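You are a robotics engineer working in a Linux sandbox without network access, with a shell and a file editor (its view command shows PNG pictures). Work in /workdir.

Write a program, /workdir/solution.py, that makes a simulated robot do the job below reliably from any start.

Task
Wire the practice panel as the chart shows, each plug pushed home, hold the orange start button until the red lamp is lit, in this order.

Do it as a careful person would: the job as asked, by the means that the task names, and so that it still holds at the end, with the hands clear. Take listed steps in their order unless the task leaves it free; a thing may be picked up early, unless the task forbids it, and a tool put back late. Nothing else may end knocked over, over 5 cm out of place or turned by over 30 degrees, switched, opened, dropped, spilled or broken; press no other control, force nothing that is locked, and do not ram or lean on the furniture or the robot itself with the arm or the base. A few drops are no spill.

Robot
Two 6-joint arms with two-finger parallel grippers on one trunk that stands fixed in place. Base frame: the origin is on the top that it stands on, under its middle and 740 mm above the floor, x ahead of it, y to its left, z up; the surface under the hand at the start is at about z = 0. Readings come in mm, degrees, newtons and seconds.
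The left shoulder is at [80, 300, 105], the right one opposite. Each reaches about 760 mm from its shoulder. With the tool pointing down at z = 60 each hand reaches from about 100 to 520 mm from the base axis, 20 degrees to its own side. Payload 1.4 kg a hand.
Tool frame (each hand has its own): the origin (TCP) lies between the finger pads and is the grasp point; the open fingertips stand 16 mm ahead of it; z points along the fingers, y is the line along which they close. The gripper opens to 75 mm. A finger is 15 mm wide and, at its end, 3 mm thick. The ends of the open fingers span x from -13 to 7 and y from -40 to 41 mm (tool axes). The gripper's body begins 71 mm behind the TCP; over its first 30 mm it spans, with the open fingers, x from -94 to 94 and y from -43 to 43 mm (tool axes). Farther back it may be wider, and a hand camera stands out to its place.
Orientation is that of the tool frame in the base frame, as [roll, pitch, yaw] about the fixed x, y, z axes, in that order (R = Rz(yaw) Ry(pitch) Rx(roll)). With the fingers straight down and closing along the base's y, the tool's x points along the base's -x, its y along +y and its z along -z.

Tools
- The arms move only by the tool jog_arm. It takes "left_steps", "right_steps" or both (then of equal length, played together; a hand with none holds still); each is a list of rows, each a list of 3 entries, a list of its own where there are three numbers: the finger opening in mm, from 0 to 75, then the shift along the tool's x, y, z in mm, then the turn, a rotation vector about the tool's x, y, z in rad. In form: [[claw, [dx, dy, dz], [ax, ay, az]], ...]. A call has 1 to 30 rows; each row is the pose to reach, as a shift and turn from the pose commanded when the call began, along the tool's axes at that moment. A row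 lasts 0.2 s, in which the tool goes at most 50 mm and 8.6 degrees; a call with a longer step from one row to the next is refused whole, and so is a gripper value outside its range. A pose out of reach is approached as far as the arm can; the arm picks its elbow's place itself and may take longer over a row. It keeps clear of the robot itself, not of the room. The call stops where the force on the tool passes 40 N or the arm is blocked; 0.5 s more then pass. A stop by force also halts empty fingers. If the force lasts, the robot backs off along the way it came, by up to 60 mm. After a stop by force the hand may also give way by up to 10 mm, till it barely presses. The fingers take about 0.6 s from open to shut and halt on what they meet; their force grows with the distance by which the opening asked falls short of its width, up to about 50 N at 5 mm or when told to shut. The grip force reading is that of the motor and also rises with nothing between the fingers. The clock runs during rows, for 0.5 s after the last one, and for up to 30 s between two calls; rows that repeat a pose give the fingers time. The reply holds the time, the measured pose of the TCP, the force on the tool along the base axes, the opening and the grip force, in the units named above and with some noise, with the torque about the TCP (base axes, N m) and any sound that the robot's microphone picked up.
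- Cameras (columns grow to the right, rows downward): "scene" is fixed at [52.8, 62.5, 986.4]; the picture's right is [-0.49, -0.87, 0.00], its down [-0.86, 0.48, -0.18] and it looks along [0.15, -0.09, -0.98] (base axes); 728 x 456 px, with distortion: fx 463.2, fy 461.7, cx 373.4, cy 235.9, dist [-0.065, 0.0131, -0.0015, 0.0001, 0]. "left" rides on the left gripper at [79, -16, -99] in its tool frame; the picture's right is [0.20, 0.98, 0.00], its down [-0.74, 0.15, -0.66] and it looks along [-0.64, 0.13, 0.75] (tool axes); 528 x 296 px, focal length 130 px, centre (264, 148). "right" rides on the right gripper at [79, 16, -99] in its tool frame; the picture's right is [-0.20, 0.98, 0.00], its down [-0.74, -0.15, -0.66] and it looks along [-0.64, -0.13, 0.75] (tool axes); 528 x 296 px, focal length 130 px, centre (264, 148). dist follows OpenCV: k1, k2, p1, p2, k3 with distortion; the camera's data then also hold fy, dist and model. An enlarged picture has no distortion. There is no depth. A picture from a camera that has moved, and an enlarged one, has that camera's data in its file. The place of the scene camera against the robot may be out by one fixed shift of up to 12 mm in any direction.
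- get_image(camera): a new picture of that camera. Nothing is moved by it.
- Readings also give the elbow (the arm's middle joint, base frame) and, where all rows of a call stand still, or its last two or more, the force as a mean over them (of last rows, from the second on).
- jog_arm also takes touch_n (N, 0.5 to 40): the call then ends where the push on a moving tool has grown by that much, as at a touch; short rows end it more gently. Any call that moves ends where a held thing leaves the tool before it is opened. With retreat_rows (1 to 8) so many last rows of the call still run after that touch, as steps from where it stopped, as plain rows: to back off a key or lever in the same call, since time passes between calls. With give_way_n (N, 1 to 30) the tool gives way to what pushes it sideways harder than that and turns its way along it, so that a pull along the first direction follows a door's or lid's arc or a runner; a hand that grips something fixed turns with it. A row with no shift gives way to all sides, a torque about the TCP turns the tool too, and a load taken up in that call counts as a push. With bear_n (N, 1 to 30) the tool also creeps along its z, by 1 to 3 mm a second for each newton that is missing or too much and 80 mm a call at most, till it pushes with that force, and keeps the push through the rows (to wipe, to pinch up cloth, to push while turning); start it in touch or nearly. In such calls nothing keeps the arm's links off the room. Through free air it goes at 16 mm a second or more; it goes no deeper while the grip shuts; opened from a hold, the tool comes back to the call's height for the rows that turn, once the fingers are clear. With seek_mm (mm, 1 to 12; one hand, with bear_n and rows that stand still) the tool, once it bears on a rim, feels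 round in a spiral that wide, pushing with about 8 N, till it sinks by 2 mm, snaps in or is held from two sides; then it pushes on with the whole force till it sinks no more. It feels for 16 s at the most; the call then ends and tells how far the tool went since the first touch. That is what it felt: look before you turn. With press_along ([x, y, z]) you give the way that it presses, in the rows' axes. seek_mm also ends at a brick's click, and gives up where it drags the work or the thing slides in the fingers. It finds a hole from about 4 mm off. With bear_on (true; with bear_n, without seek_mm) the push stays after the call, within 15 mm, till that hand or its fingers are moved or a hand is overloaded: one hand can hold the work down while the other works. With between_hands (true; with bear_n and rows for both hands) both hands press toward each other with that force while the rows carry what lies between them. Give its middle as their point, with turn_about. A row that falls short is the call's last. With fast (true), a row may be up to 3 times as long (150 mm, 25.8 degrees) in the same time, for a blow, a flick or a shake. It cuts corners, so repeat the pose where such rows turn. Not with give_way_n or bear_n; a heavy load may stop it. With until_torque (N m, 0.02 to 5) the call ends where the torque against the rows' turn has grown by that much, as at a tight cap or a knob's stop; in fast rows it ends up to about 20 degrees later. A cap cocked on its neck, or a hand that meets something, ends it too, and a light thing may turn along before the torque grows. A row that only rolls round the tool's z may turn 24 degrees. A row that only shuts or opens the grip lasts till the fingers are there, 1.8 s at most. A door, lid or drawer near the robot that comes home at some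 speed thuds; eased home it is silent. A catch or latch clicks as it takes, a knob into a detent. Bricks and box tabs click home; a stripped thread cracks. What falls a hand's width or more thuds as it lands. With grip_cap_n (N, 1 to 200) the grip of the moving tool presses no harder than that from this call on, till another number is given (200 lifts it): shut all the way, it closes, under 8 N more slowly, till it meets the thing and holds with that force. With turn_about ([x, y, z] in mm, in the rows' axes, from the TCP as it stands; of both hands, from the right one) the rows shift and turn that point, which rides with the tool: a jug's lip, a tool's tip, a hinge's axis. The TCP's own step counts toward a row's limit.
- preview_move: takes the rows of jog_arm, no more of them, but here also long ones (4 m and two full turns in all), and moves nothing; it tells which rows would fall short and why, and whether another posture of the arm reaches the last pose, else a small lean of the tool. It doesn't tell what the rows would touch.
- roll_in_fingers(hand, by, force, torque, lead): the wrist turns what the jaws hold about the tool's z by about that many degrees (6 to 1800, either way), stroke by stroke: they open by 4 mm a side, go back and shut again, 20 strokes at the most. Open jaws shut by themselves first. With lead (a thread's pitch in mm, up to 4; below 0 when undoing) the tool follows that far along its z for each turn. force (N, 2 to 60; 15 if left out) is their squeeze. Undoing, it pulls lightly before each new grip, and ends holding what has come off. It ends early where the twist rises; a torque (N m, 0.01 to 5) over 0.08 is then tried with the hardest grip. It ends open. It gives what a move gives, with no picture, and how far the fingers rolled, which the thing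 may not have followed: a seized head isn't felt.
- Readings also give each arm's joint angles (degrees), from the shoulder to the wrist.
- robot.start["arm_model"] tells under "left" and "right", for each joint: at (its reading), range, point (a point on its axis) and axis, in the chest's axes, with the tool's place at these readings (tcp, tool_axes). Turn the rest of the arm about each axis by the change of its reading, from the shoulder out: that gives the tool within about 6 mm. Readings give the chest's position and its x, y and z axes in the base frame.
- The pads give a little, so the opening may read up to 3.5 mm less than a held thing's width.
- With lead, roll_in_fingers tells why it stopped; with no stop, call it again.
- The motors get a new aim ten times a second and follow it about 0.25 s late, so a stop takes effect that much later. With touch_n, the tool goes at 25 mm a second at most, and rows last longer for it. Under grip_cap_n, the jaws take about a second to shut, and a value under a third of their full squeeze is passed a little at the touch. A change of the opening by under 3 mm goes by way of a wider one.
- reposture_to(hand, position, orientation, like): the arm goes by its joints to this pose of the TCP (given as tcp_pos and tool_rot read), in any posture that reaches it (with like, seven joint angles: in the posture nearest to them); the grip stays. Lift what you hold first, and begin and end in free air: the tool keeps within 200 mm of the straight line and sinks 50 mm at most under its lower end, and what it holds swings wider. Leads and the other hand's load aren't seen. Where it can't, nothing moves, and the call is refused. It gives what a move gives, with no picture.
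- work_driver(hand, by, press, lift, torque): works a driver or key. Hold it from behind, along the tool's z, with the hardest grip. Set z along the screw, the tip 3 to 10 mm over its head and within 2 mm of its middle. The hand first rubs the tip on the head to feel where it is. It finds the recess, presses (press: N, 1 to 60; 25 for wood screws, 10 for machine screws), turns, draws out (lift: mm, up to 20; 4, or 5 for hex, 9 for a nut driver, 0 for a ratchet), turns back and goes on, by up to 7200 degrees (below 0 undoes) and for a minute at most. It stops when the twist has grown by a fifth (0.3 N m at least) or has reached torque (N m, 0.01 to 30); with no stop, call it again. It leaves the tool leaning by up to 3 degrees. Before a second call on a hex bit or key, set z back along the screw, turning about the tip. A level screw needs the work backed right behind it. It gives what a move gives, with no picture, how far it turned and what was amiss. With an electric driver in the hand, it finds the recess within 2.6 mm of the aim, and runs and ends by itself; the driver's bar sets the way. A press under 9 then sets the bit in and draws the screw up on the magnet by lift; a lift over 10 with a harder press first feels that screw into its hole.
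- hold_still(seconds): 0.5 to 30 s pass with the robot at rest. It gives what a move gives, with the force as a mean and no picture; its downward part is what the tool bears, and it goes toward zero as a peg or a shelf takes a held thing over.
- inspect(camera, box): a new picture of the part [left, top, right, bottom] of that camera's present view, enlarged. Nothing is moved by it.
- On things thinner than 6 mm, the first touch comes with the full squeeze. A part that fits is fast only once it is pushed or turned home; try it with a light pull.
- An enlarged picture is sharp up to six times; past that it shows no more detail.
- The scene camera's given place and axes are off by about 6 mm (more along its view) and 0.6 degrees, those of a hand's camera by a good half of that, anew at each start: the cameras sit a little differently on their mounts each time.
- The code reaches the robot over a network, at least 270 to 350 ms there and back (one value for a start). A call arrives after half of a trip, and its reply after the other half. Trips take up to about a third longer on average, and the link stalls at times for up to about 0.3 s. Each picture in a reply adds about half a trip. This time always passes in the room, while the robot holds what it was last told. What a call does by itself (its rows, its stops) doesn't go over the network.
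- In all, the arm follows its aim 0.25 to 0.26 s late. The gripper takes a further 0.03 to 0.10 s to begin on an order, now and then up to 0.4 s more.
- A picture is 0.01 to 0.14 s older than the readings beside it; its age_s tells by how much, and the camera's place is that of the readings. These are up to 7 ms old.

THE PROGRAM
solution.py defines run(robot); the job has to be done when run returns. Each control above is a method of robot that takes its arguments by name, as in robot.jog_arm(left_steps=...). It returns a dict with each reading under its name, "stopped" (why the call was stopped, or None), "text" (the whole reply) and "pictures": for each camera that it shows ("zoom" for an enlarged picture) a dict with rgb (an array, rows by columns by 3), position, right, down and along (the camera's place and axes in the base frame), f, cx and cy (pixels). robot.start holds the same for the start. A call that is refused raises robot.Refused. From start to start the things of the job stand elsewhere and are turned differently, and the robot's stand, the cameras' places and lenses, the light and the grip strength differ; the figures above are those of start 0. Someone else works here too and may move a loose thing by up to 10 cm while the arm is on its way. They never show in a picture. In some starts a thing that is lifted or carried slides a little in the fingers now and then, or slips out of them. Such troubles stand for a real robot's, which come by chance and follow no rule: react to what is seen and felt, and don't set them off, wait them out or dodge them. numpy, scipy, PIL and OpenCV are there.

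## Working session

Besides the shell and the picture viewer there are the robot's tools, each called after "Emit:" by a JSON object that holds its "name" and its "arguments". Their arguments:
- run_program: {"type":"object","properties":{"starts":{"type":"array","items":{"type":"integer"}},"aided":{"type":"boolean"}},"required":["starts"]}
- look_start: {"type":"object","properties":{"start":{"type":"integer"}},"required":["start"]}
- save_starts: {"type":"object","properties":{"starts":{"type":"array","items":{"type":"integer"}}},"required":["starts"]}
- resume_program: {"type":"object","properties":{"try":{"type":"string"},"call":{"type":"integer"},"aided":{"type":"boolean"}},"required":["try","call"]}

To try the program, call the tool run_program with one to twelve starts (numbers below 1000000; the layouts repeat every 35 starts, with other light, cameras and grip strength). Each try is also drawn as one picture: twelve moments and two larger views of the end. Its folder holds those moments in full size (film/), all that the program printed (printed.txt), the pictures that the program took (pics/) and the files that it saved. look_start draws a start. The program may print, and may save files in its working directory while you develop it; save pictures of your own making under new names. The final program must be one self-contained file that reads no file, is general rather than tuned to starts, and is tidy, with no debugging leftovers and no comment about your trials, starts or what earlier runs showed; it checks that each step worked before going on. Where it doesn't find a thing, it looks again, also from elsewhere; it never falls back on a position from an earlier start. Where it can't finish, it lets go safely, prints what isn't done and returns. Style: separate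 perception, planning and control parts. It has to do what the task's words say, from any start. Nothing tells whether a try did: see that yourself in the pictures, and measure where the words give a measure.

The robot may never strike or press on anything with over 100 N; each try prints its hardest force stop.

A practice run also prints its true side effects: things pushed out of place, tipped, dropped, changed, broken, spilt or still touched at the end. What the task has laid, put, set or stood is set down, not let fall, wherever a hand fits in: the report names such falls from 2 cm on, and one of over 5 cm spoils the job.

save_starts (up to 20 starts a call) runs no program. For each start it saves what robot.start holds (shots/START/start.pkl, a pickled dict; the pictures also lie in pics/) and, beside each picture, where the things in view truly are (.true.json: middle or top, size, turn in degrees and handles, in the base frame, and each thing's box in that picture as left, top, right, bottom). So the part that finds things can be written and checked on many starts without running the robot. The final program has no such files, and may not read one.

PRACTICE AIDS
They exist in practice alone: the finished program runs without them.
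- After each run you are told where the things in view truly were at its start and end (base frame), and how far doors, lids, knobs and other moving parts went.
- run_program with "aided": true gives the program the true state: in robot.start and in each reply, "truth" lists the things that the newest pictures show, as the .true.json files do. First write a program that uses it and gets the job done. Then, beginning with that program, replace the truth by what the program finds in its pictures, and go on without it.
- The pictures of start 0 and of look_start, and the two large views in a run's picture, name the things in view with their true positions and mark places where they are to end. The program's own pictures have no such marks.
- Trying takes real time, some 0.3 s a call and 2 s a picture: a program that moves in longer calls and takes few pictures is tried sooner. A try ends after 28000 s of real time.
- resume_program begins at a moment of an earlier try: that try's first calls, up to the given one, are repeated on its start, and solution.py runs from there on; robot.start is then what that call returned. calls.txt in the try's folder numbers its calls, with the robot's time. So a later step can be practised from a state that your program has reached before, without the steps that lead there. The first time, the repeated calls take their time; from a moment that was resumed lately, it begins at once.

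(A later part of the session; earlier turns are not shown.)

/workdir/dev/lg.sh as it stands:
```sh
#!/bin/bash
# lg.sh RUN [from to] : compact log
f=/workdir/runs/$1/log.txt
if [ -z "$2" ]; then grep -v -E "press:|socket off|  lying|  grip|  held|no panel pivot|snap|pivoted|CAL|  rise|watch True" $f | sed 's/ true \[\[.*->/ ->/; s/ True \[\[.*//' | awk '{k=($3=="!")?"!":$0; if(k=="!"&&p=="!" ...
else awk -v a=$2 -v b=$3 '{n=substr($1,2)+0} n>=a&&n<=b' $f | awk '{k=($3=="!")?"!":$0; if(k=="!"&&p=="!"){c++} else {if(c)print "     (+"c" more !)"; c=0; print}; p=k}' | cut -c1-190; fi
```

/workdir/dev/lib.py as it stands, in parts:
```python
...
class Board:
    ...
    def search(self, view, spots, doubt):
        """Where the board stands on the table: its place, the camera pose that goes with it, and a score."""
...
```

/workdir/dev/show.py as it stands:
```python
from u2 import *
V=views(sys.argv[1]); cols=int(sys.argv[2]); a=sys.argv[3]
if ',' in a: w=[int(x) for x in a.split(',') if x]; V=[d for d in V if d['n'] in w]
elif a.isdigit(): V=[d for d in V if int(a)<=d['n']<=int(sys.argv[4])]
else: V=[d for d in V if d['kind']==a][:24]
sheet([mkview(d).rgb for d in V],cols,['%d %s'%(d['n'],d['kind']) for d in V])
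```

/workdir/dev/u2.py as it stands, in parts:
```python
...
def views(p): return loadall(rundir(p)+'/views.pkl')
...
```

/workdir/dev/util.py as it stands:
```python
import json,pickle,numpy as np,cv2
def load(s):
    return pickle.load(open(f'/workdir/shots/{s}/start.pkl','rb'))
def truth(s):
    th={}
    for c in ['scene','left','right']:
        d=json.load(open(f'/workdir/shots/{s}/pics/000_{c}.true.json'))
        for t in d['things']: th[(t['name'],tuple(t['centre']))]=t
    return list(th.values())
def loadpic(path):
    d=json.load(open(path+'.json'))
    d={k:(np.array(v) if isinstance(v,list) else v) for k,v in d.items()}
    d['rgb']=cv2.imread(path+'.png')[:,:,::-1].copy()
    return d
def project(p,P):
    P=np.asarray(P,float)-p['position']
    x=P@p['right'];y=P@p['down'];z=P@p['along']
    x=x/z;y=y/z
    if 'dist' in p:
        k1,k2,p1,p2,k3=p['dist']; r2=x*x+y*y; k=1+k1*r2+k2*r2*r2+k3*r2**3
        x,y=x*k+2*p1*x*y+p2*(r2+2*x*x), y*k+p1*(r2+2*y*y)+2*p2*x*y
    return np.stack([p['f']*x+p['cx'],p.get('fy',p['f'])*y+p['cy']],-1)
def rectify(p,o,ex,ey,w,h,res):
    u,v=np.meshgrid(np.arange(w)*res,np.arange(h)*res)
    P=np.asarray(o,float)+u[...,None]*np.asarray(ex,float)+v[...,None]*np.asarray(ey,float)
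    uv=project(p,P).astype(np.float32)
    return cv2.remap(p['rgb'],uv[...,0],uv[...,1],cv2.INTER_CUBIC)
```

```bash
cd /workdir && dev/lg.sh 026_start10;  dev/lg.sh 026_start22
```

```text
[29 73s] STEP green [[-137, -234, 6, -168, 0], [-146, -187, 6, -169, 0]] -> ('right', 'right', 'RUN X1', [-137, -234], 'cost 25.4 grasp 2.5 open 27 angle 66')
[75 170s] INSERTED RUN X1
[79 183s] STEP green [[-155, -176, 6, -167, 0]] -> ('right', 'right', 'START 14', [-155, -176], 'cost 27.7 grasp 6.1 open 27 angle 88')
[128 280s] INSERTED START 14
[132 292s] STEP blue [[-14, -327, 6, -179, -1], [-13, -375, 6, -180, -1]] -> ('right', 'right', 'RUN X2', [-14, -327], 'cost 35.3 grasp 2.5 open 27 angle 67')
[178 387s] INSERTED RUN X2
[182 400s] STEP yellow [[-127, 196, 7, 153, -1], [-149, 153, 7, 153, -1]] -> ('left', 'left', 'FUSE 2', [-127, 196], 'cost 23.4 grasp 6.8 open 27 angle 85')
[210 464s]   (raise) the yellow plug lies askew in the fingers
[250 550s] INSERTED FUSE 2
[254 563s] STEP yellow [[-113, 195, 6, 121, 0]] -> ('right', 'right', 'START 13', [-113, 195], 'cost 40.9 grasp 11.9 open 27 angle -74')
[257 574s]   no panel sight_lying
[261 579s]   (raise) no yellow plug lies under the right hand
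[265 590s] STEP yellow [[-113, 195, 6, 120, 0]] -> ('left', 'left', 'START 13', [-113, 195], 'cost 41.3 grasp 14.0 open 27 angle 89')
[267 598s]   no panel sight_lying
[311 692s] PUSH FAILED
[330 731s] PUSH FAILED
[369 796s] PUSH FAILED
[370 800s] PLUG_IN FAILED
[402 855s] PUSH FAILED
[403 859s]   ! ['heard: pop']
[456 932s] PUSH FAILED
[457 935s]   ! ['heard: pop']
[457 935s] PLUG_IN FAILED
[481 993s] PUSH FAILED
[500 1029s] PUSH FAILED
[529 1078s] PUSH FAILED
[530 1082s] PLUG_IN FAILED
[530 1082s]   (raise) the yellow plug does not go into socket START 13
[536 1105s] LAID [-85.6 223.2  90.8] [[-48, 76, 63, 126, 90], [-85, 208, 6, -130, 1]]
[537 1108s] CHECK FUSE 2
[541 1118s]   examined ('FUSE 2',) 0.4 [[-48, 76, 63, 126, 90], [-85, 208, 6, -130, 1]]
[543 1128s] CHECK RUN X1
[545 1132s]   examined ('RUN X1',) -0.6 [[-52, -25, 63, 104, 89], [-8, -75, 63, -126, 90]]
[546 1138s] CHECK RUN X2
[548 1143s]   examined ('RUN X2',) -1.5 [[-52, -75, 63, -100, 90], [-12, -277, 8, -90, 15]]
[549 1150s] CHECK START 14
[553 1161s]   examined ('START 14',) 1.1 [[-52, -25, 63, 104, 89], [-8, -75, 63, -126, 90]]
[556 1167s] STEP yellow [[-84, 209, 6, -129, 0]] -> ('left', 'left', 'START 13', [-84, 209], 'cost 28.7 grasp 2.6 open 27 angle 66')
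[611 1271s] INSERTED START 13 False [[-48, 76, 63, 126, 90], [-8, -25, 65, 46, 89]]
[613 1284s] CHECK START 13
[617 1295s]   examined ('START 13',) 2.7 [[-48, 76, 63, 126, 90], [-8, -25, 65, 46, 89]]
[638 1342s] PUSH FAILED
[642 1348s] RESEATED ('START 13', np.float64(2.7243113666375187)) False [[-48, 76, 63, 126, 90], [-8, -25, 65, 47, 89]]
[642 1348s]   (raise) the yellow plug is not home in socket START 13
[644 1361s] CHECK START 13
[648 1372s]   examined ('START 13',) 2.8 [[-48, 76, 63, 126, 90], [-8, -25, 65, 47, 89]]
[669 1420s] PUSH FAILED
[673 1427s] RESEATED ('START 13', np.float64(2.8264016700183596)) False [[-48, 76, 63, 126, 90], [-8, -25, 66, 44, 90]]
[673 1427s]   (raise) the yellow plug is not home in socket START 13
[675 1440s] CHECK START 13
[679 1451s]   examined ('START 13',) 3.2 [[-48, 76, 63, 126, 90], [-8, -25, 66, 44, 90]]
[701 1499s] PUSH FAILED
[705 1505s] RESEATED ('START 13', np.float64(3.178948316803229)) False [[-48, 76, 63, 125, 90], [-8, -25, 65, 47, 89]]
[705 1505s]   (raise) the yellow plug is not home in socket START 13
[709 1518s] STEP red [[67, 315, 6, -169, -2], [58, 362, 6, -168, -2]] -> ('left', 'left', '+24 V', [67, 315], 'cost 30.1 grasp 3.6 open 27 angle 84')
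[763 1615s] INSERTED +24 V
[767 1627s] STEP red [[73, 334, 6, 97, 0]] -> ('left', 'left', 'FUSE 1', [73, 334], 'cost 35.6 grasp 2.7 open 27 angle 66')
[799 1701s] TIME CAP
[799 1701s] cpu 138.1 wall 3403.8
[29 66s] STEP green [[-110, -210, 6, -162, 0], [-126, -164, 6, -161, 0]] -> ('right', 'right', 'RUN X1', [-110, -210], 'cost 23.3 grasp 4.4 open 27 angle 66')
[78 160s] INSERTED RUN X1
[82 172s] STEP green [[-120, -151, 6, -180, 1]] -> ('right', 'right', 'START 14', [-120, -151], 'cost 32.2 grasp 15.6 open 27 angle -92')
[86 184s]   (raise) no green plug lies under the right hand
[90 194s] STEP green [[-120, -151, 6, 180, 0]] -> ('left', 'left', 'START 14', [-120, -151], 'cost 34.5 grasp 18.0 open 27 angle -92')
[94 207s]   (raise) no green plug lies under the left hand
[98 219s] STEP green [[-120, -151, 6, -180, 1]] -> ('right', 'right', 'START 14', [-120, -151], 'cost 40.2 grasp 15.5 open 27 angle -91')
[102 231s]   (raise) no green plug lies under the right hand
[106 242s] STEP blue [[18, -291, 6, 153, -1], [-3, -334, 6, 153, 0]] -> ('right', 'right', 'RUN X2', [18, -291], 'cost 30.9 grasp 3.0 open 27 angle 75')
[155 333s] INSERTED RUN X2
[159 344s] STEP yellow [] -> None
[159 344s] HANDSEARCH yellow
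[168 378s] STEP yellow [[-3, 192, 7, 148, 0]] -> ('left', 'left', 'FUSE 2', [-3, 192], 'cost 23.3 grasp 8.7 open 27 angle 88')
[221 473s] INSERTED FUSE 2
[225 485s] STEP yellow [] -> None
[225 485s] HANDSEARCH yellow
[232 510s] STEP yellow [[17, 227, 7, 109, 1]] -> ('left', 'left', 'START 13', [17, 227], 'cost 34.4 grasp 5.8 open 27 angle 89')
[291 628s] INSERTED START 13
[295 640s] STEP red [] -> None
[295 640s] HANDSEARCH red
[302 666s] STEP red [[-179, 222, 6, 174, 0]] -> ('left', 'left', '+24 V', [-179, 222], 'cost 28.5 grasp 2.6 open 27 angle 66')
[389 814s] INSERTED +24 V
[393 826s] STEP red [] -> None
[393 826s] HANDSEARCH red
[395 835s]   no panel search_spot
[396 843s] STEP red [[-126, 256, 5, 156, 0]] -> ('right', 'right', 'FUSE 1', [-126, 256], 'cost 29.9 grasp 2.9 open 27 angle 66')
[460 961s] INSERTED FUSE 1
[464 973s] STEP blue [[-19, -306, 6, -105, 1]] -> ('right', 'right', '0 V', [-19, -306], 'cost 51.0 grasp 2.7 open 27 angle 65')
[507 1063s] INSERTED 0 V
[511 1077s] STEP green [[-120, -151, 6, 180, 0]] -> ('left', 'left', 'START 14', [-120, -151], 'cost 42.2 grasp 17.6 open 27 angle -92')
[515 1090s]   (raise) no green plug lies under the left hand
[519 1102s] STEP green [[-120, -151, 6, -180, 0]] -> ('right', 'right', 'START 14', [-120, -151], 'cost 48.4 grasp 15.7 open 27 angle -92')
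[519 1102s] HANDSEARCH green
[526 1130s] STEP green [[-121, -154, 4, -179, 0]] -> ('right', 'right', 'START 14', [-121, -154], 'cost 49.4 grasp 16.3 open 27 angle -92')
[530 1140s]   (raise) no green plug lies under the right hand
[534 1152s] STEP green [[-120, -151, 6, 180, 1]] -> ('left', 'left', 'START 14', [-120, -151], 'cost 50.2 grasp 17.6 open 27 angle -92')
[534 1152s] HANDSEARCH green
[541 1179s] STEP green [[-121, -151, 6, -179, 0]] -> ('left', 'left', 'START 14', [-121, -151], 'cost 49.5 grasp 16.9 open 27 angle -88')
[543 1190s]   ! ['left hand out of reach, approached as far as the arm can: row 10 (row 10: the arm would me']
     (+1 more !)
[544 1191s]   (raise) the left arm fell short on its way
[549 1203s] STEP green [[-120, -151, 6, -179, 2]] -> ('right', 'right', 'START 14', [-120, -151], 'cost 56.0 grasp 15.3 open 27 angle -91')
[549 1203s] HANDSEARCH green
[556 1231s] STEP green [[-121, -151, 6, -180, 0]] -> ('right', 'right', 'START 14', [-121, -151], 'cost 56.2 grasp 15.5 open 27 angle -93')
[560 1242s]   (raise) no green plug lies under the right hand
[564 1253s] STEP green [[-120, -151, 6, -180, 1]] -> ('left', 'left', 'START 14', [-120, -151], 'cost 57.9 grasp 17.2 open 27 angle -92')
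[564 1253s] HANDSEARCH green
[571 1281s] STEP green [[-120, -151, 6, -180, 0]] -> ('left', 'left', 'START 14', [-120, -151], 'cost 57.8 grasp 17.1 open 27 angle -93')
[575 1292s]   (raise) no green plug lies under the left hand
[579 1305s] STEP green [[-120, -151, 6, -180, 1]] -> ('right', 'right', 'START 14', [-120, -151], 'cost 64.4 grasp 15.7 open 27 angle -92')
[579 1305s] HANDSEARCH green
[586 1332s] STEP green [[-120, -151, 6, -179, 0]] -> ('right', 'right', 'START 14', [-120, -151], 'cost 64.4 grasp 15.7 open 27 angle -93')
[590 1343s]   (raise) no green plug lies under the right hand
[594 1354s] STEP green [[-120, -151, 6, -180, 1]] -> ('left', 'left', 'START 14', [-120, -151], 'cost 65.7 grasp 17.2 open 27 angle -92')
[594 1354s] HANDSEARCH green
[601 1381s] STEP green [[-112, -131, 24, 59, -37]] -> ('left', 'left', 'START 14', [-112, -131], 'cost 24.5 grasp 12.1 open 27 angle 146')
[603 1390s]   ! ['left hand out of reach, approached as far as the arm can: row 2 (row 2: the arm would meet']
     (+1 more !)
[604 1391s]   (raise) the left arm fell short on its way
[608 1400s] STEP green [[-120, -151, 6, -180, 1]] -> ('left', 'left', 'START 14', [-120, -151], 'cost 65.9 grasp 17.3 open 27 angle -92')
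[608 1400s] HANDSEARCH green
[615 1426s] STEP green [[-126, -159, -3, -111, 43]] -> ('right', 'right', 'START 14', [-126, -159], 'cost 21.2 grasp 2.8 open 27 angle 46')
[617 1433s]   no panel sight_lying
[618 1433s]   ! ["right hand would fall short: row 29 (row 29: the arm would meet the robot's body; short by 10.0 mm and 0.0 degrees; no clear posture reaches the last "]
     (+2 more !)
[632 1460s]   (raise) the green plug is not in the fingers
[637 1468s] STEP green [[-122, -151, 6, 175, 0]] -> ('left', 'left', 'START 14', [-122, -151], 'cost 63.3 grasp 14.6 open 27 angle -83')
[637 1468s] HANDSEARCH green
[644 1495s] STEP green [[-125, -150, 7, -147, 29]] -> ('left', 'left', 'START 14', [-125, -150], 'cost 57.1 grasp 8.0 open 27 angle 78')
[647 1505s]   no panel sight_lying
[648 1505s]   ! ['left hand would fall short: row 21, 29 (row 21: the arm would meet the other arm; short by 6.0 mm and 191.0 degrees; no clear posture reaches the last']
     (+5 more !)
[653 1505s]   (raise) the left hand cannot take the green plug where it lies
[657 1519s] STEP green [[-122, -151, 6, 175, 0]] -> ('right', 'right', 'START 14', [-122, -151], 'cost 76.6 grasp 19.5 open 27 angle -87')
[657 1519s] HANDSEARCH green
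[664 1545s] STEP green [[-123, -148, 9, -149, 29]] -> ('left', 'left', 'START 14', [-123, -148], 'cost 66.7 grasp 9.9 open 27 angle 78')
[667 1554s]   no panel sight_lying
[668 1554s]   ! ['left hand would fall short: row 21, 29 (row 21: the arm would meet the other arm; short by 5.0 mm and 188.0 degrees; no clear posture reaches the last']
     (+5 more !)
[673 1554s]   (raise) the left hand cannot take the green plug where it lies
[677 1568s] STEP green [[-122, -151, 6, 175, 0]] -> ('right', 'right', 'START 14', [-122, -151], 'cost 76.4 grasp 19.2 open 19 angle 103')
[677 1568s] HANDSEARCH green
[684 1594s] STEP green [[-123, -150, 7, -151, 27]] -> ('right', 'right', 'START 14', [-123, -150], 'cost 67.6 grasp 10.1 open 27 angle 84')
[690 1605s]   ! ["right hand would fall short: row 29 (row 29: the arm would meet the robot's body; short by 4.0 mm and 0.0 degrees; no clear posture reaches the last p"]
[699 1620s]   (raise) there is no place to turn the plug
[703 1635s] LAID [ -48.1 -216.5   77.3] [[-71, -214, 6, 4, 0], [-8, -75, 63, -161, 90]]
[706 1638s] STEP green [[-71, -215, 6, -176, 0]] -> ('right', 'right', 'START 14', [-71, -215], 'cost 24.4 grasp 2.4 open 27 angle 66')
[735 1702s] TIME CAP
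[735 1702s] cpu 159.1 wall 2444.9
```

```bash
cd /workdir/dev && python show.py 026_start9 3 270 312 && python - <<'EOF'
from u2 import *
print([(d['n'],d['kind']) for d in views('026_start9') if 240<=d['n']<=326])
EOF
```

```text
[(240, 'scene'), (241, 'scene'), (243, 'sight_lying'), (246, 'sight_lying'), (253, 'sight_held'), (256, 'pivot'), (265, 'sight_held'), (269, 'watch'), (270, 'sight_socket'), (271, 'sight_socket_side'), (275, 'sight_socket'), (276, 'sight_socket_side'), (280, 'sight_socket'), (281, 'sight_socket_side'), (283, 'sight_socket'), (284, 'sight_socket_side'), (288, 'sight_socket'), (289, 'sight_socket_side'), (292, 'sight_rise'), (293, 'sight_rise_side'), (297, 'sight_rise'), (299, 'sight_rise'), (302, 'watch'), (303, 'reseat'), (307, 'reseat'), (312, 'sight_socket'), (313, 'sight_socket_side'), (320, 'sight_socket'), (321, 'sight_socket_side'), (324, 'sight_rise'), (325, 'sight_rise_side')]
```

View /workdir/dev/v.png

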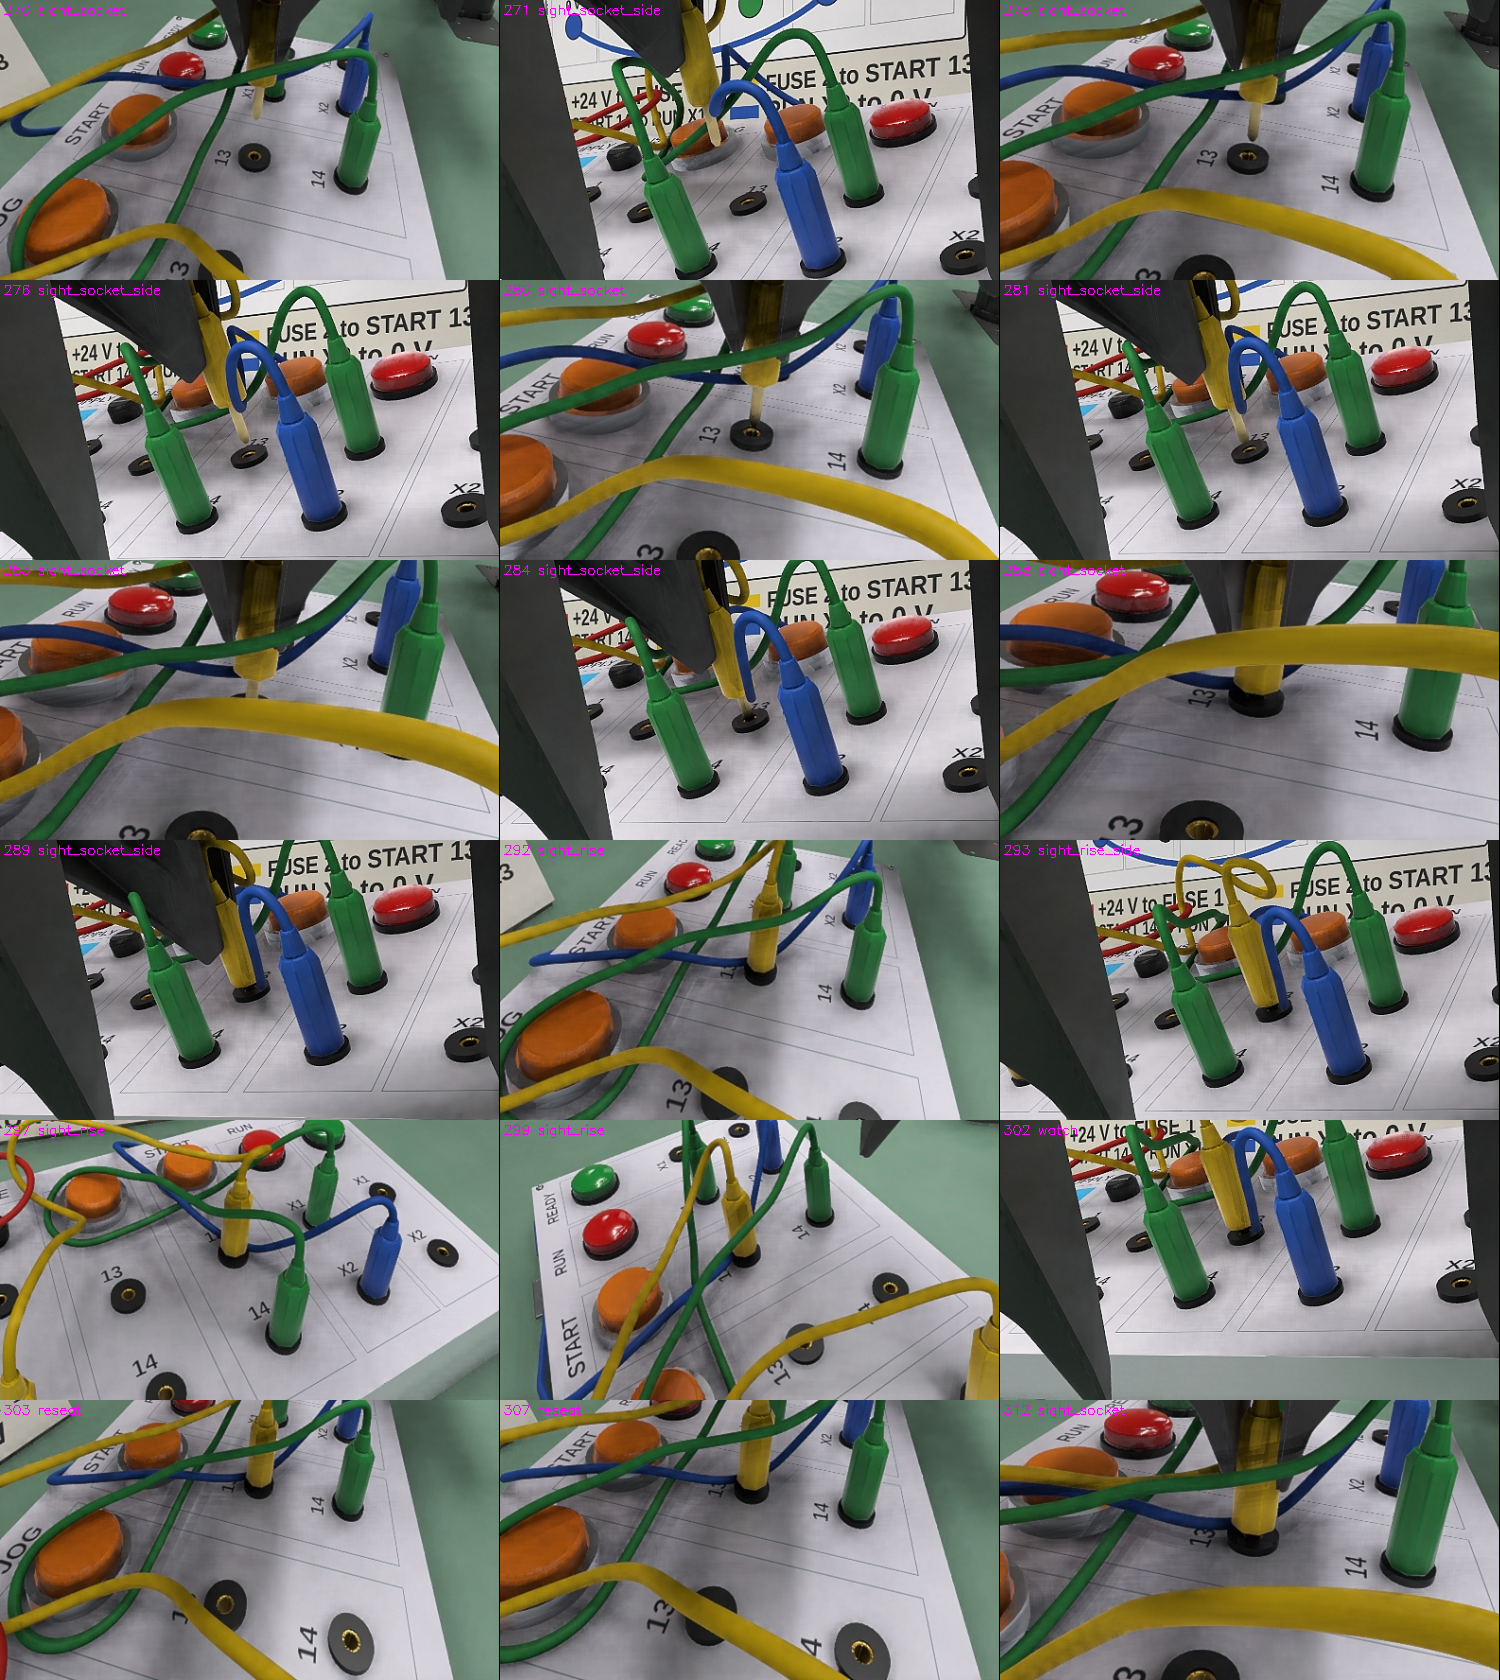

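```bash
cd /workdir/dev && python - <<'EOF'
from u2 import *
print([(d['n'],d['kind'][6:]) for d in views('026_start10') if 284<=d['n']<=620])
EOF
./lg.sh 026_start10 284 335
```

```text
[(290, 'held'), (293, ''), (294, 'socket'), (295, 'socket_side'), (299, 'socket'), (300, 'socket_side'), (302, 'socket'), (303, 'socket_side'), (310, 'socket'), (311, 'socket_side'), (313, 'socket'), (314, 'socket_side'), (318, 'socket'), (319, 'socket_side'), (321, 'socket'), (322, 'socket_side'), (329, 'socket'), (330, 'socket_side'), (332, 'socket'), (333, 'socket_side'), (337, 'socket'), (338, 'socket_side'), (342, 'socket'), (343, 'socket_side'), (347, 'socket'), (348, 'socket_side'), (352, 'socket'), (353, 'socket_side'), (357, 'socket'), (358, 'socket_side'), (360, 'socket'), (361, 'socket_side'), (368, 'socket'), (369, 'socket_side'), (375, ''), (376, 'socket'), (377, 'socket_side'), (379, 'socket'), (380, 'socket_side'), (384, 'socket'), (385, 'socket_side'), (389, 'socket'), (390, 'socket_side'), (394, 'socket'), (395, 'socket_side'), (397, 'socket'), (398, 'socket_side'), (401, 'socket'), (402, 'socket_side'), (404, 'socket'), (405, 'socket_side'), (409, 'socket'), (410, 'socket_side'), (414, 'socket'), (415, 'socket_side'), (419, 'socket'), (420, 'socket_side'), (422, 'socket'), (423, 'socket_side'), (425, 'socket'), (426, 'socket_side'), (428, 'socket'), (429, 'socket_side'), (433, 'socket'), (434, 'socket_side'), (438, 'socket'), (439, 'socket_side'), (443, 'socket'), (444, 'socket_side'), (448, 'socket'), (449, 'socket_side'), (451, 'socket'), (452, 'socket_side'), (455, 'socket'), (456, 'socket_side'), (464, ''), (465, 'socket'), (466, 'socket_side'), (469, 'socket'), (470, 'socket_side'), (472, 'socket'), (473, 'socket_side'), (480, 'socket'), (481, 'socket_side'), (483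, 'socket'), (484, 'socket_side'), (488, 'socket'), (489, 'socket_side'), (491, 'socket'), (492, 'socket_side'), (499, 'socket'), (500, 'socket_side'), (502, 'socket'), (503, 'socket_side'), (507, 'socket'), (508, 'socket_side'), (512, 'socket'), (513, 'socket_side'), (517, 'socket'), (518, 'socket_side'), (520, 'socket'), (521, 'socket_side'), (528, 'socket'), (529, 'socket_side'), (539, 'rise'), (541, 'rise'), (545, 'rise'), (548, 'rise'), (551, 'rise'), (553, 'rise'), (555, ''), (556, ''), (558, 'lying'), (561, 'lying'), (568, 'held'), (570, ''), (580, 'held'), (583, ''), (584, 'socket'), (585, 'socket_side'), (588, 'socket'), (589, 'socket_side'), (593, 'socket'), (594, 'socket_side'), (598, 'socket'), (599, 'socket_side'), (601, 'socket'), (602, 'socket_side'), (606, 'socket'), (607, 'socket_side'), (610, 'rise'), (611, 'rise_side'), (615, 'rise'), (617, 'rise'), (620, '')]
[284 634s]   press: lead [14.3 -1.2  6.2] at [ 82.8 128.6  79.4] F [ 3.5 -0.2  0.6] T [-0.02, -0.07, 0.0]
[285 635s]   press: lead [14.  -2.3  6.8] at [ 79.1 129.8  80.3] F [ 3.6 -0.8  1.3] T [0.0, -0.12, -0.02]
[286 638s]   press: lead [ 0.   0.3 -1.7] at [ 79.4 131.7  81.6] F [ 1.  -0.6 -0.7] T [-0.01, 0.02, -0.05]
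[290 643s]   held ang 37.0 back 19.4 sunk 1.3 y0.0 b0.90 p0.76 v1 gap 11.3
[290 643s] pivoted [ 92.5 132.9 129.3] [[-48, 76, 63, 129, 90], [101, 131, 109, -139, 89]]
[293 655s]   watch True eye [-220.8 -113.6  137.9] side 0.77 holder az 98
[295 655s]   socket off [ 1.6  1.2 31. ] lean 0.6 ang 36.6 back 19.7 sunk 1.8 y0.0 b0.44 p0.62 v2 | err [0.3 0.2 0.5] truelean 2
[300 663s]   socket off [-0.8 -0.2  4.9] lean 1.0 ang 37.6 back 20.5 sunk 2.3 y0.0 b0.44 p0.67 v1 | err [ 0.2  0.4 -0.6] truelean 2
[301 668s]   press: lead [ 3.6 -5.2  9.8] at [ -8.1 -15.9  94.4] F [ 0.1 -0.2  4.2] T [0.02, 0.02, 0.01]
[303 668s]   socket off [-0.2 -0.9 -5.5] lean 0.9 ang 37.3 back 20.0 sunk 2.7 y-0.0 b0.60 p0.29 v2 | err [-0.3 -0.3  0. ] truelean 2
[304 674s]   press: lead [ 21.5 -35.5  42.4] at [ -8.5 -13.5  83. ] F [-0.3 -0.1 13.2] T [0.0, 0.04, -0.01]
[305 678s]   press: lead [ 35.  -60.5  58.1] at [-12.7 -12.2  77.1] F [ 0.1  0.9 20.1] T [-0.16, 0.04, 0.02]
[306 680s]   press: lead [ 30.6 -56.3  54.9] at [-11.1 -14.7  79.8] F [-1.2  2.  18.7] T [-0.25, 0.03, -0.02]
[307 683s]   press: lead [ 35.9 -57.4  57.5] at [-11.  -10.3  79.3] F [ 0.8 -1.2 19.4] T [-0.09, 0.06, 0.04]
[308 687s]   press: lead [ 45.7 -81.3  67.6] at [-13.1 -11.7  74.8] F [ 1.   1.2 24.3] T [-0.29, 0.04, 0.0]
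[309 692s]   press: lead [-0.  -0.8  1. ] at [ -7.9 -15.9  85.3] F [-0.6  1.8  1.2] T [-0.04, -0.01, -0.01]
[311 692s]   socket off [ -0.1  -0.7 -15.6] lean 1.6 ang 36.1 back 20.3 sunk 1.8 y-0.0 b0.79 p0.05 v1 | err [ 0.   0.  -0.1] truelean 1
[311 692s] PUSH FAILED
[314 696s]   socket off [-2.2  2.1  5. ] lean 1.4 ang 37.4 back 20.0 sunk 2.2 y-0.0 b0.60 p0.57 v2 | err [ 0.3 -0.2  0.5] truelean 2
[319 702s]   socket off [ 0.3 -0.1  4.3] lean 1.3 ang 37.5 back 20.2 sunk 2.3 y0.0 b0.68 p0.52 v2 | err [-0.1  0.6 -0.2] truelean 2
[320 707s]   press: lead [ 2.5 -5.6  7.7] at [ -8.5 -16.8  91.3] F [ 0.4 -1.2  2.8] T [-0.01, 0.09, -0.01]
[322 707s]   socket off [-0.3  1.3 -8.3] lean 3.9 ang 40.2 back 19.6 sunk 2.5 y-0.1 b0.66 p0.19 v2 | err [-0.6  0.7  0.2] truelean 2
[323 714s]   press: lead [ 21.2 -34.2  44.3] at [ -7.9 -12.3  82.3] F [-0.7  1.  14.9] T [0.07, 0.07, 0.05]
[324 717s]   press: lead [ 38.2 -62.5  60.4] at [-12.5 -10.5  75. ] F [-1.1  1.  20.4] T [-0.11, 0.06, 0.04]
[325 720s]   press: lead [ 33.8 -58.2  56.7] at [-11.  -12.7  77.3] F [-0.5  2.2 18.1] T [-0.19, 0.05, -0.02]
[326 722s]   press: lead [ 39.1 -58.8  60.3] at [-11.   -8.5  77.5] F [-0.1 -1.7 21.6] T [0.05, 0.07, 0.05]
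[327 726s]   press: lead [ 50.2 -84.4  71.5] at [-13.2  -9.8  73.8] F [-0.5  1.8 25.2] T [-0.24, 0.0, 0.0]
[328 731s]   press: lead [ 1.4 -1.6  2.5] at [ -7.9 -14.5  84.4] F [0.  0.5 3.3] T [0.1, 0.08, -0.04]
[330 731s]   socket off [ -0.2   0.9 -15.6] lean 0.4 ang 40.0 back 19.9 sunk 2.6 y-0.1 b0.71 p0.05 v1 | err [-0.1 -0.2 -0.1] truelean 2
[330 731s] PUSH FAILED
[333 735s]   socket off [ 1.4 -1.3  5.4] lean 2.1 ang 37.6 back 20.2 sunk 2.1 y-0.0 b0.52 p0.52 v2 | err [ 0.3 -0.3 -0.1] truelean 1
```

```bash
cd /workdir/dev && python show.py 026_start10 3 294,295,299,300,310,311,584,585,598,599,615,617
```

```text
(no output)
```

View /workdir/dev/v.png

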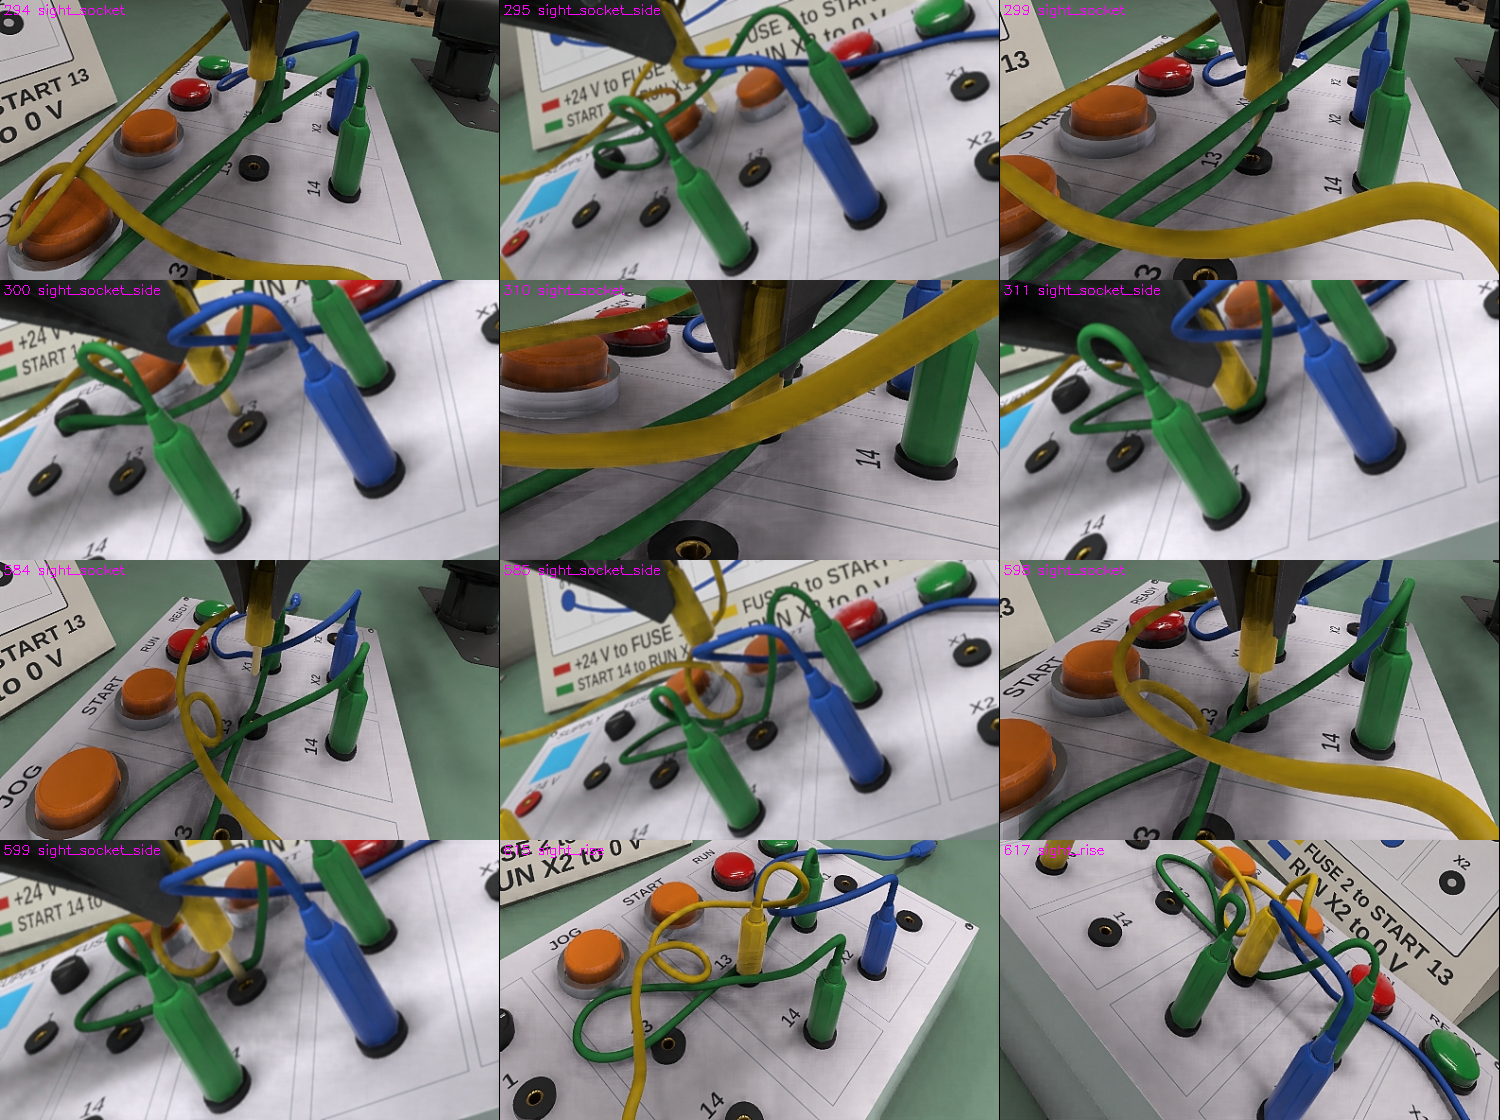

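```bash
cd /workdir/dev && python show.py 026_start9 3 614 660 && python - <<'EOF'
import glob,re,collections
C=collections.Counter(); L=[]
for f in sorted(glob.glob('/workdir/runs/02[46]_start*/log.txt')):
    lines=open(f).read().split('\n'); cnt=None
    for i,l in enumerate(lines):
        if 'socket off' in l: cnt=0
        elif 'press: lead' in l and cnt is not None: cnt+=1
        elif 'snap' in l:
            C[cnt]+=1
            if cnt: print(f[14:26],l[:20],cnt, lines[i+1][10:120])
            L.append(float(re.search(r'F \[(.*?)\]',lines[i+1]).group(1).split()[2]) if 'F [' in lines[i+1] else 0)
print(C); import numpy as np; print(np.percentile(L,[0,10,50,90,100]))
EOF
```

```text
024_start0/l [462 976s]   ! ['hea 1    press: lead [19.2 36.5 60.4] at [-66.8 113.3  86. ] F [ 1.1  0.3 20.4] T [-0.01, -0.2, 0.0]
024_start11/ [175 389s]   ! ['hea 2    press: lead [30.5 45.8 35.8] at [-65.4 -82.5  85.5] F [-1.4 -1.8 16. ] T [0.03, -0.23, -0.01]
024_start11/ [366 816s]   ! ['hea 1    press: lead [ 32.4 -59.9  56.4] at [-13.   -8.6  83.7] F [ 0.2  0.4 20.2] T [-0.16, 0.06, 0.0]
024_start34/ [843 1420s]   ! ['he 1 ]   press: lead [22.3 58.9 69.3] at [-51.6 110.4  84.1] F [-0.6 -2.  18.6] T [0.33, -0.09, -0.02]
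026_start10/ [604 1261s]   ! ['he 1 ]   press: lead [ 30.7 -53.3  54.3] at [-10.5  -7.7  83.4] F [ 0.   1.3 21.8] T [-0.18, -0.1, 0.05]
026_start12/ [486 1039s]   ! ['he 2 ]   press: lead [ 34.1 -11.4  34.8] at [-4.7 70.7 84.9] F [-1.1  1.  17.1] T [0.11, -0.13, 0.02]
026_start22/ [453 951s]   ! ['hea 1    press: lead [48.7 59.1 57. ] at [ 0.2 63.7 81.8] F [ 0.8 -0.9 18.4] T [0.24, -0.18, -0.01]
026_start3/l [391 789s]   ! ['hea 1    press: lead [ 52.6 -54.   54.9] at [  1.  136.5  80.3] F [-0.9  0.1 19.9] T [-0.15, -0.17, 0.0]
026_start4/l [130 265s]   ! ['hea 1    press: lead [33.2 51.7 46.8] at [-58.3 -33.8  84.8] F [ 0.8 -0.5 19. ] T [0.33, -0.18, 0.02]
026_start5/l [389 788s]   ! ['hea 1    press: lead [  2.4 -30.4  52.4] at [ -1.5 -14.5  88.2] F [-1.9  0.5 21.2] T [-0.15, 0.05, -0.01]
026_start5/l [487 972s]   ! ['hea 1    press: lead [ 45.6 -64.8  59.3] at [-19.5 -12.   80.7] F [ 0.9 -0.2 19.2] T [-0.2, -0.18, -0.02]
026_start6/l [221 490s]   ! ['hea 1    press: lead [34.2 34.3 37. ] at [-61.5 -79.   85.7] F [-2.3  0.4 20.1] T [0.08, -0.47, -0.02]
026_start7/l [83 178s]   ! ['hear 3   press: lead [41.9 43.6 39.6] at [-22.4 -78.   86.5] F [-0.7  0.4 18.2] T [-0.02, -0.2, 0.04]
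026_start9/l [286 569s]   ! ['hea 1    press: lead [ 31.8 -42.2  40.1] at [-11.8  -8.3  78.9] F [ 0.  -0.4 21. ] T [-0.23, 0.02, 0.05]
Counter({0: 148, 1: 11, 2: 2, 3: 1})
[ 8.2  11.4  13.6  15.57 21.8 ]
```

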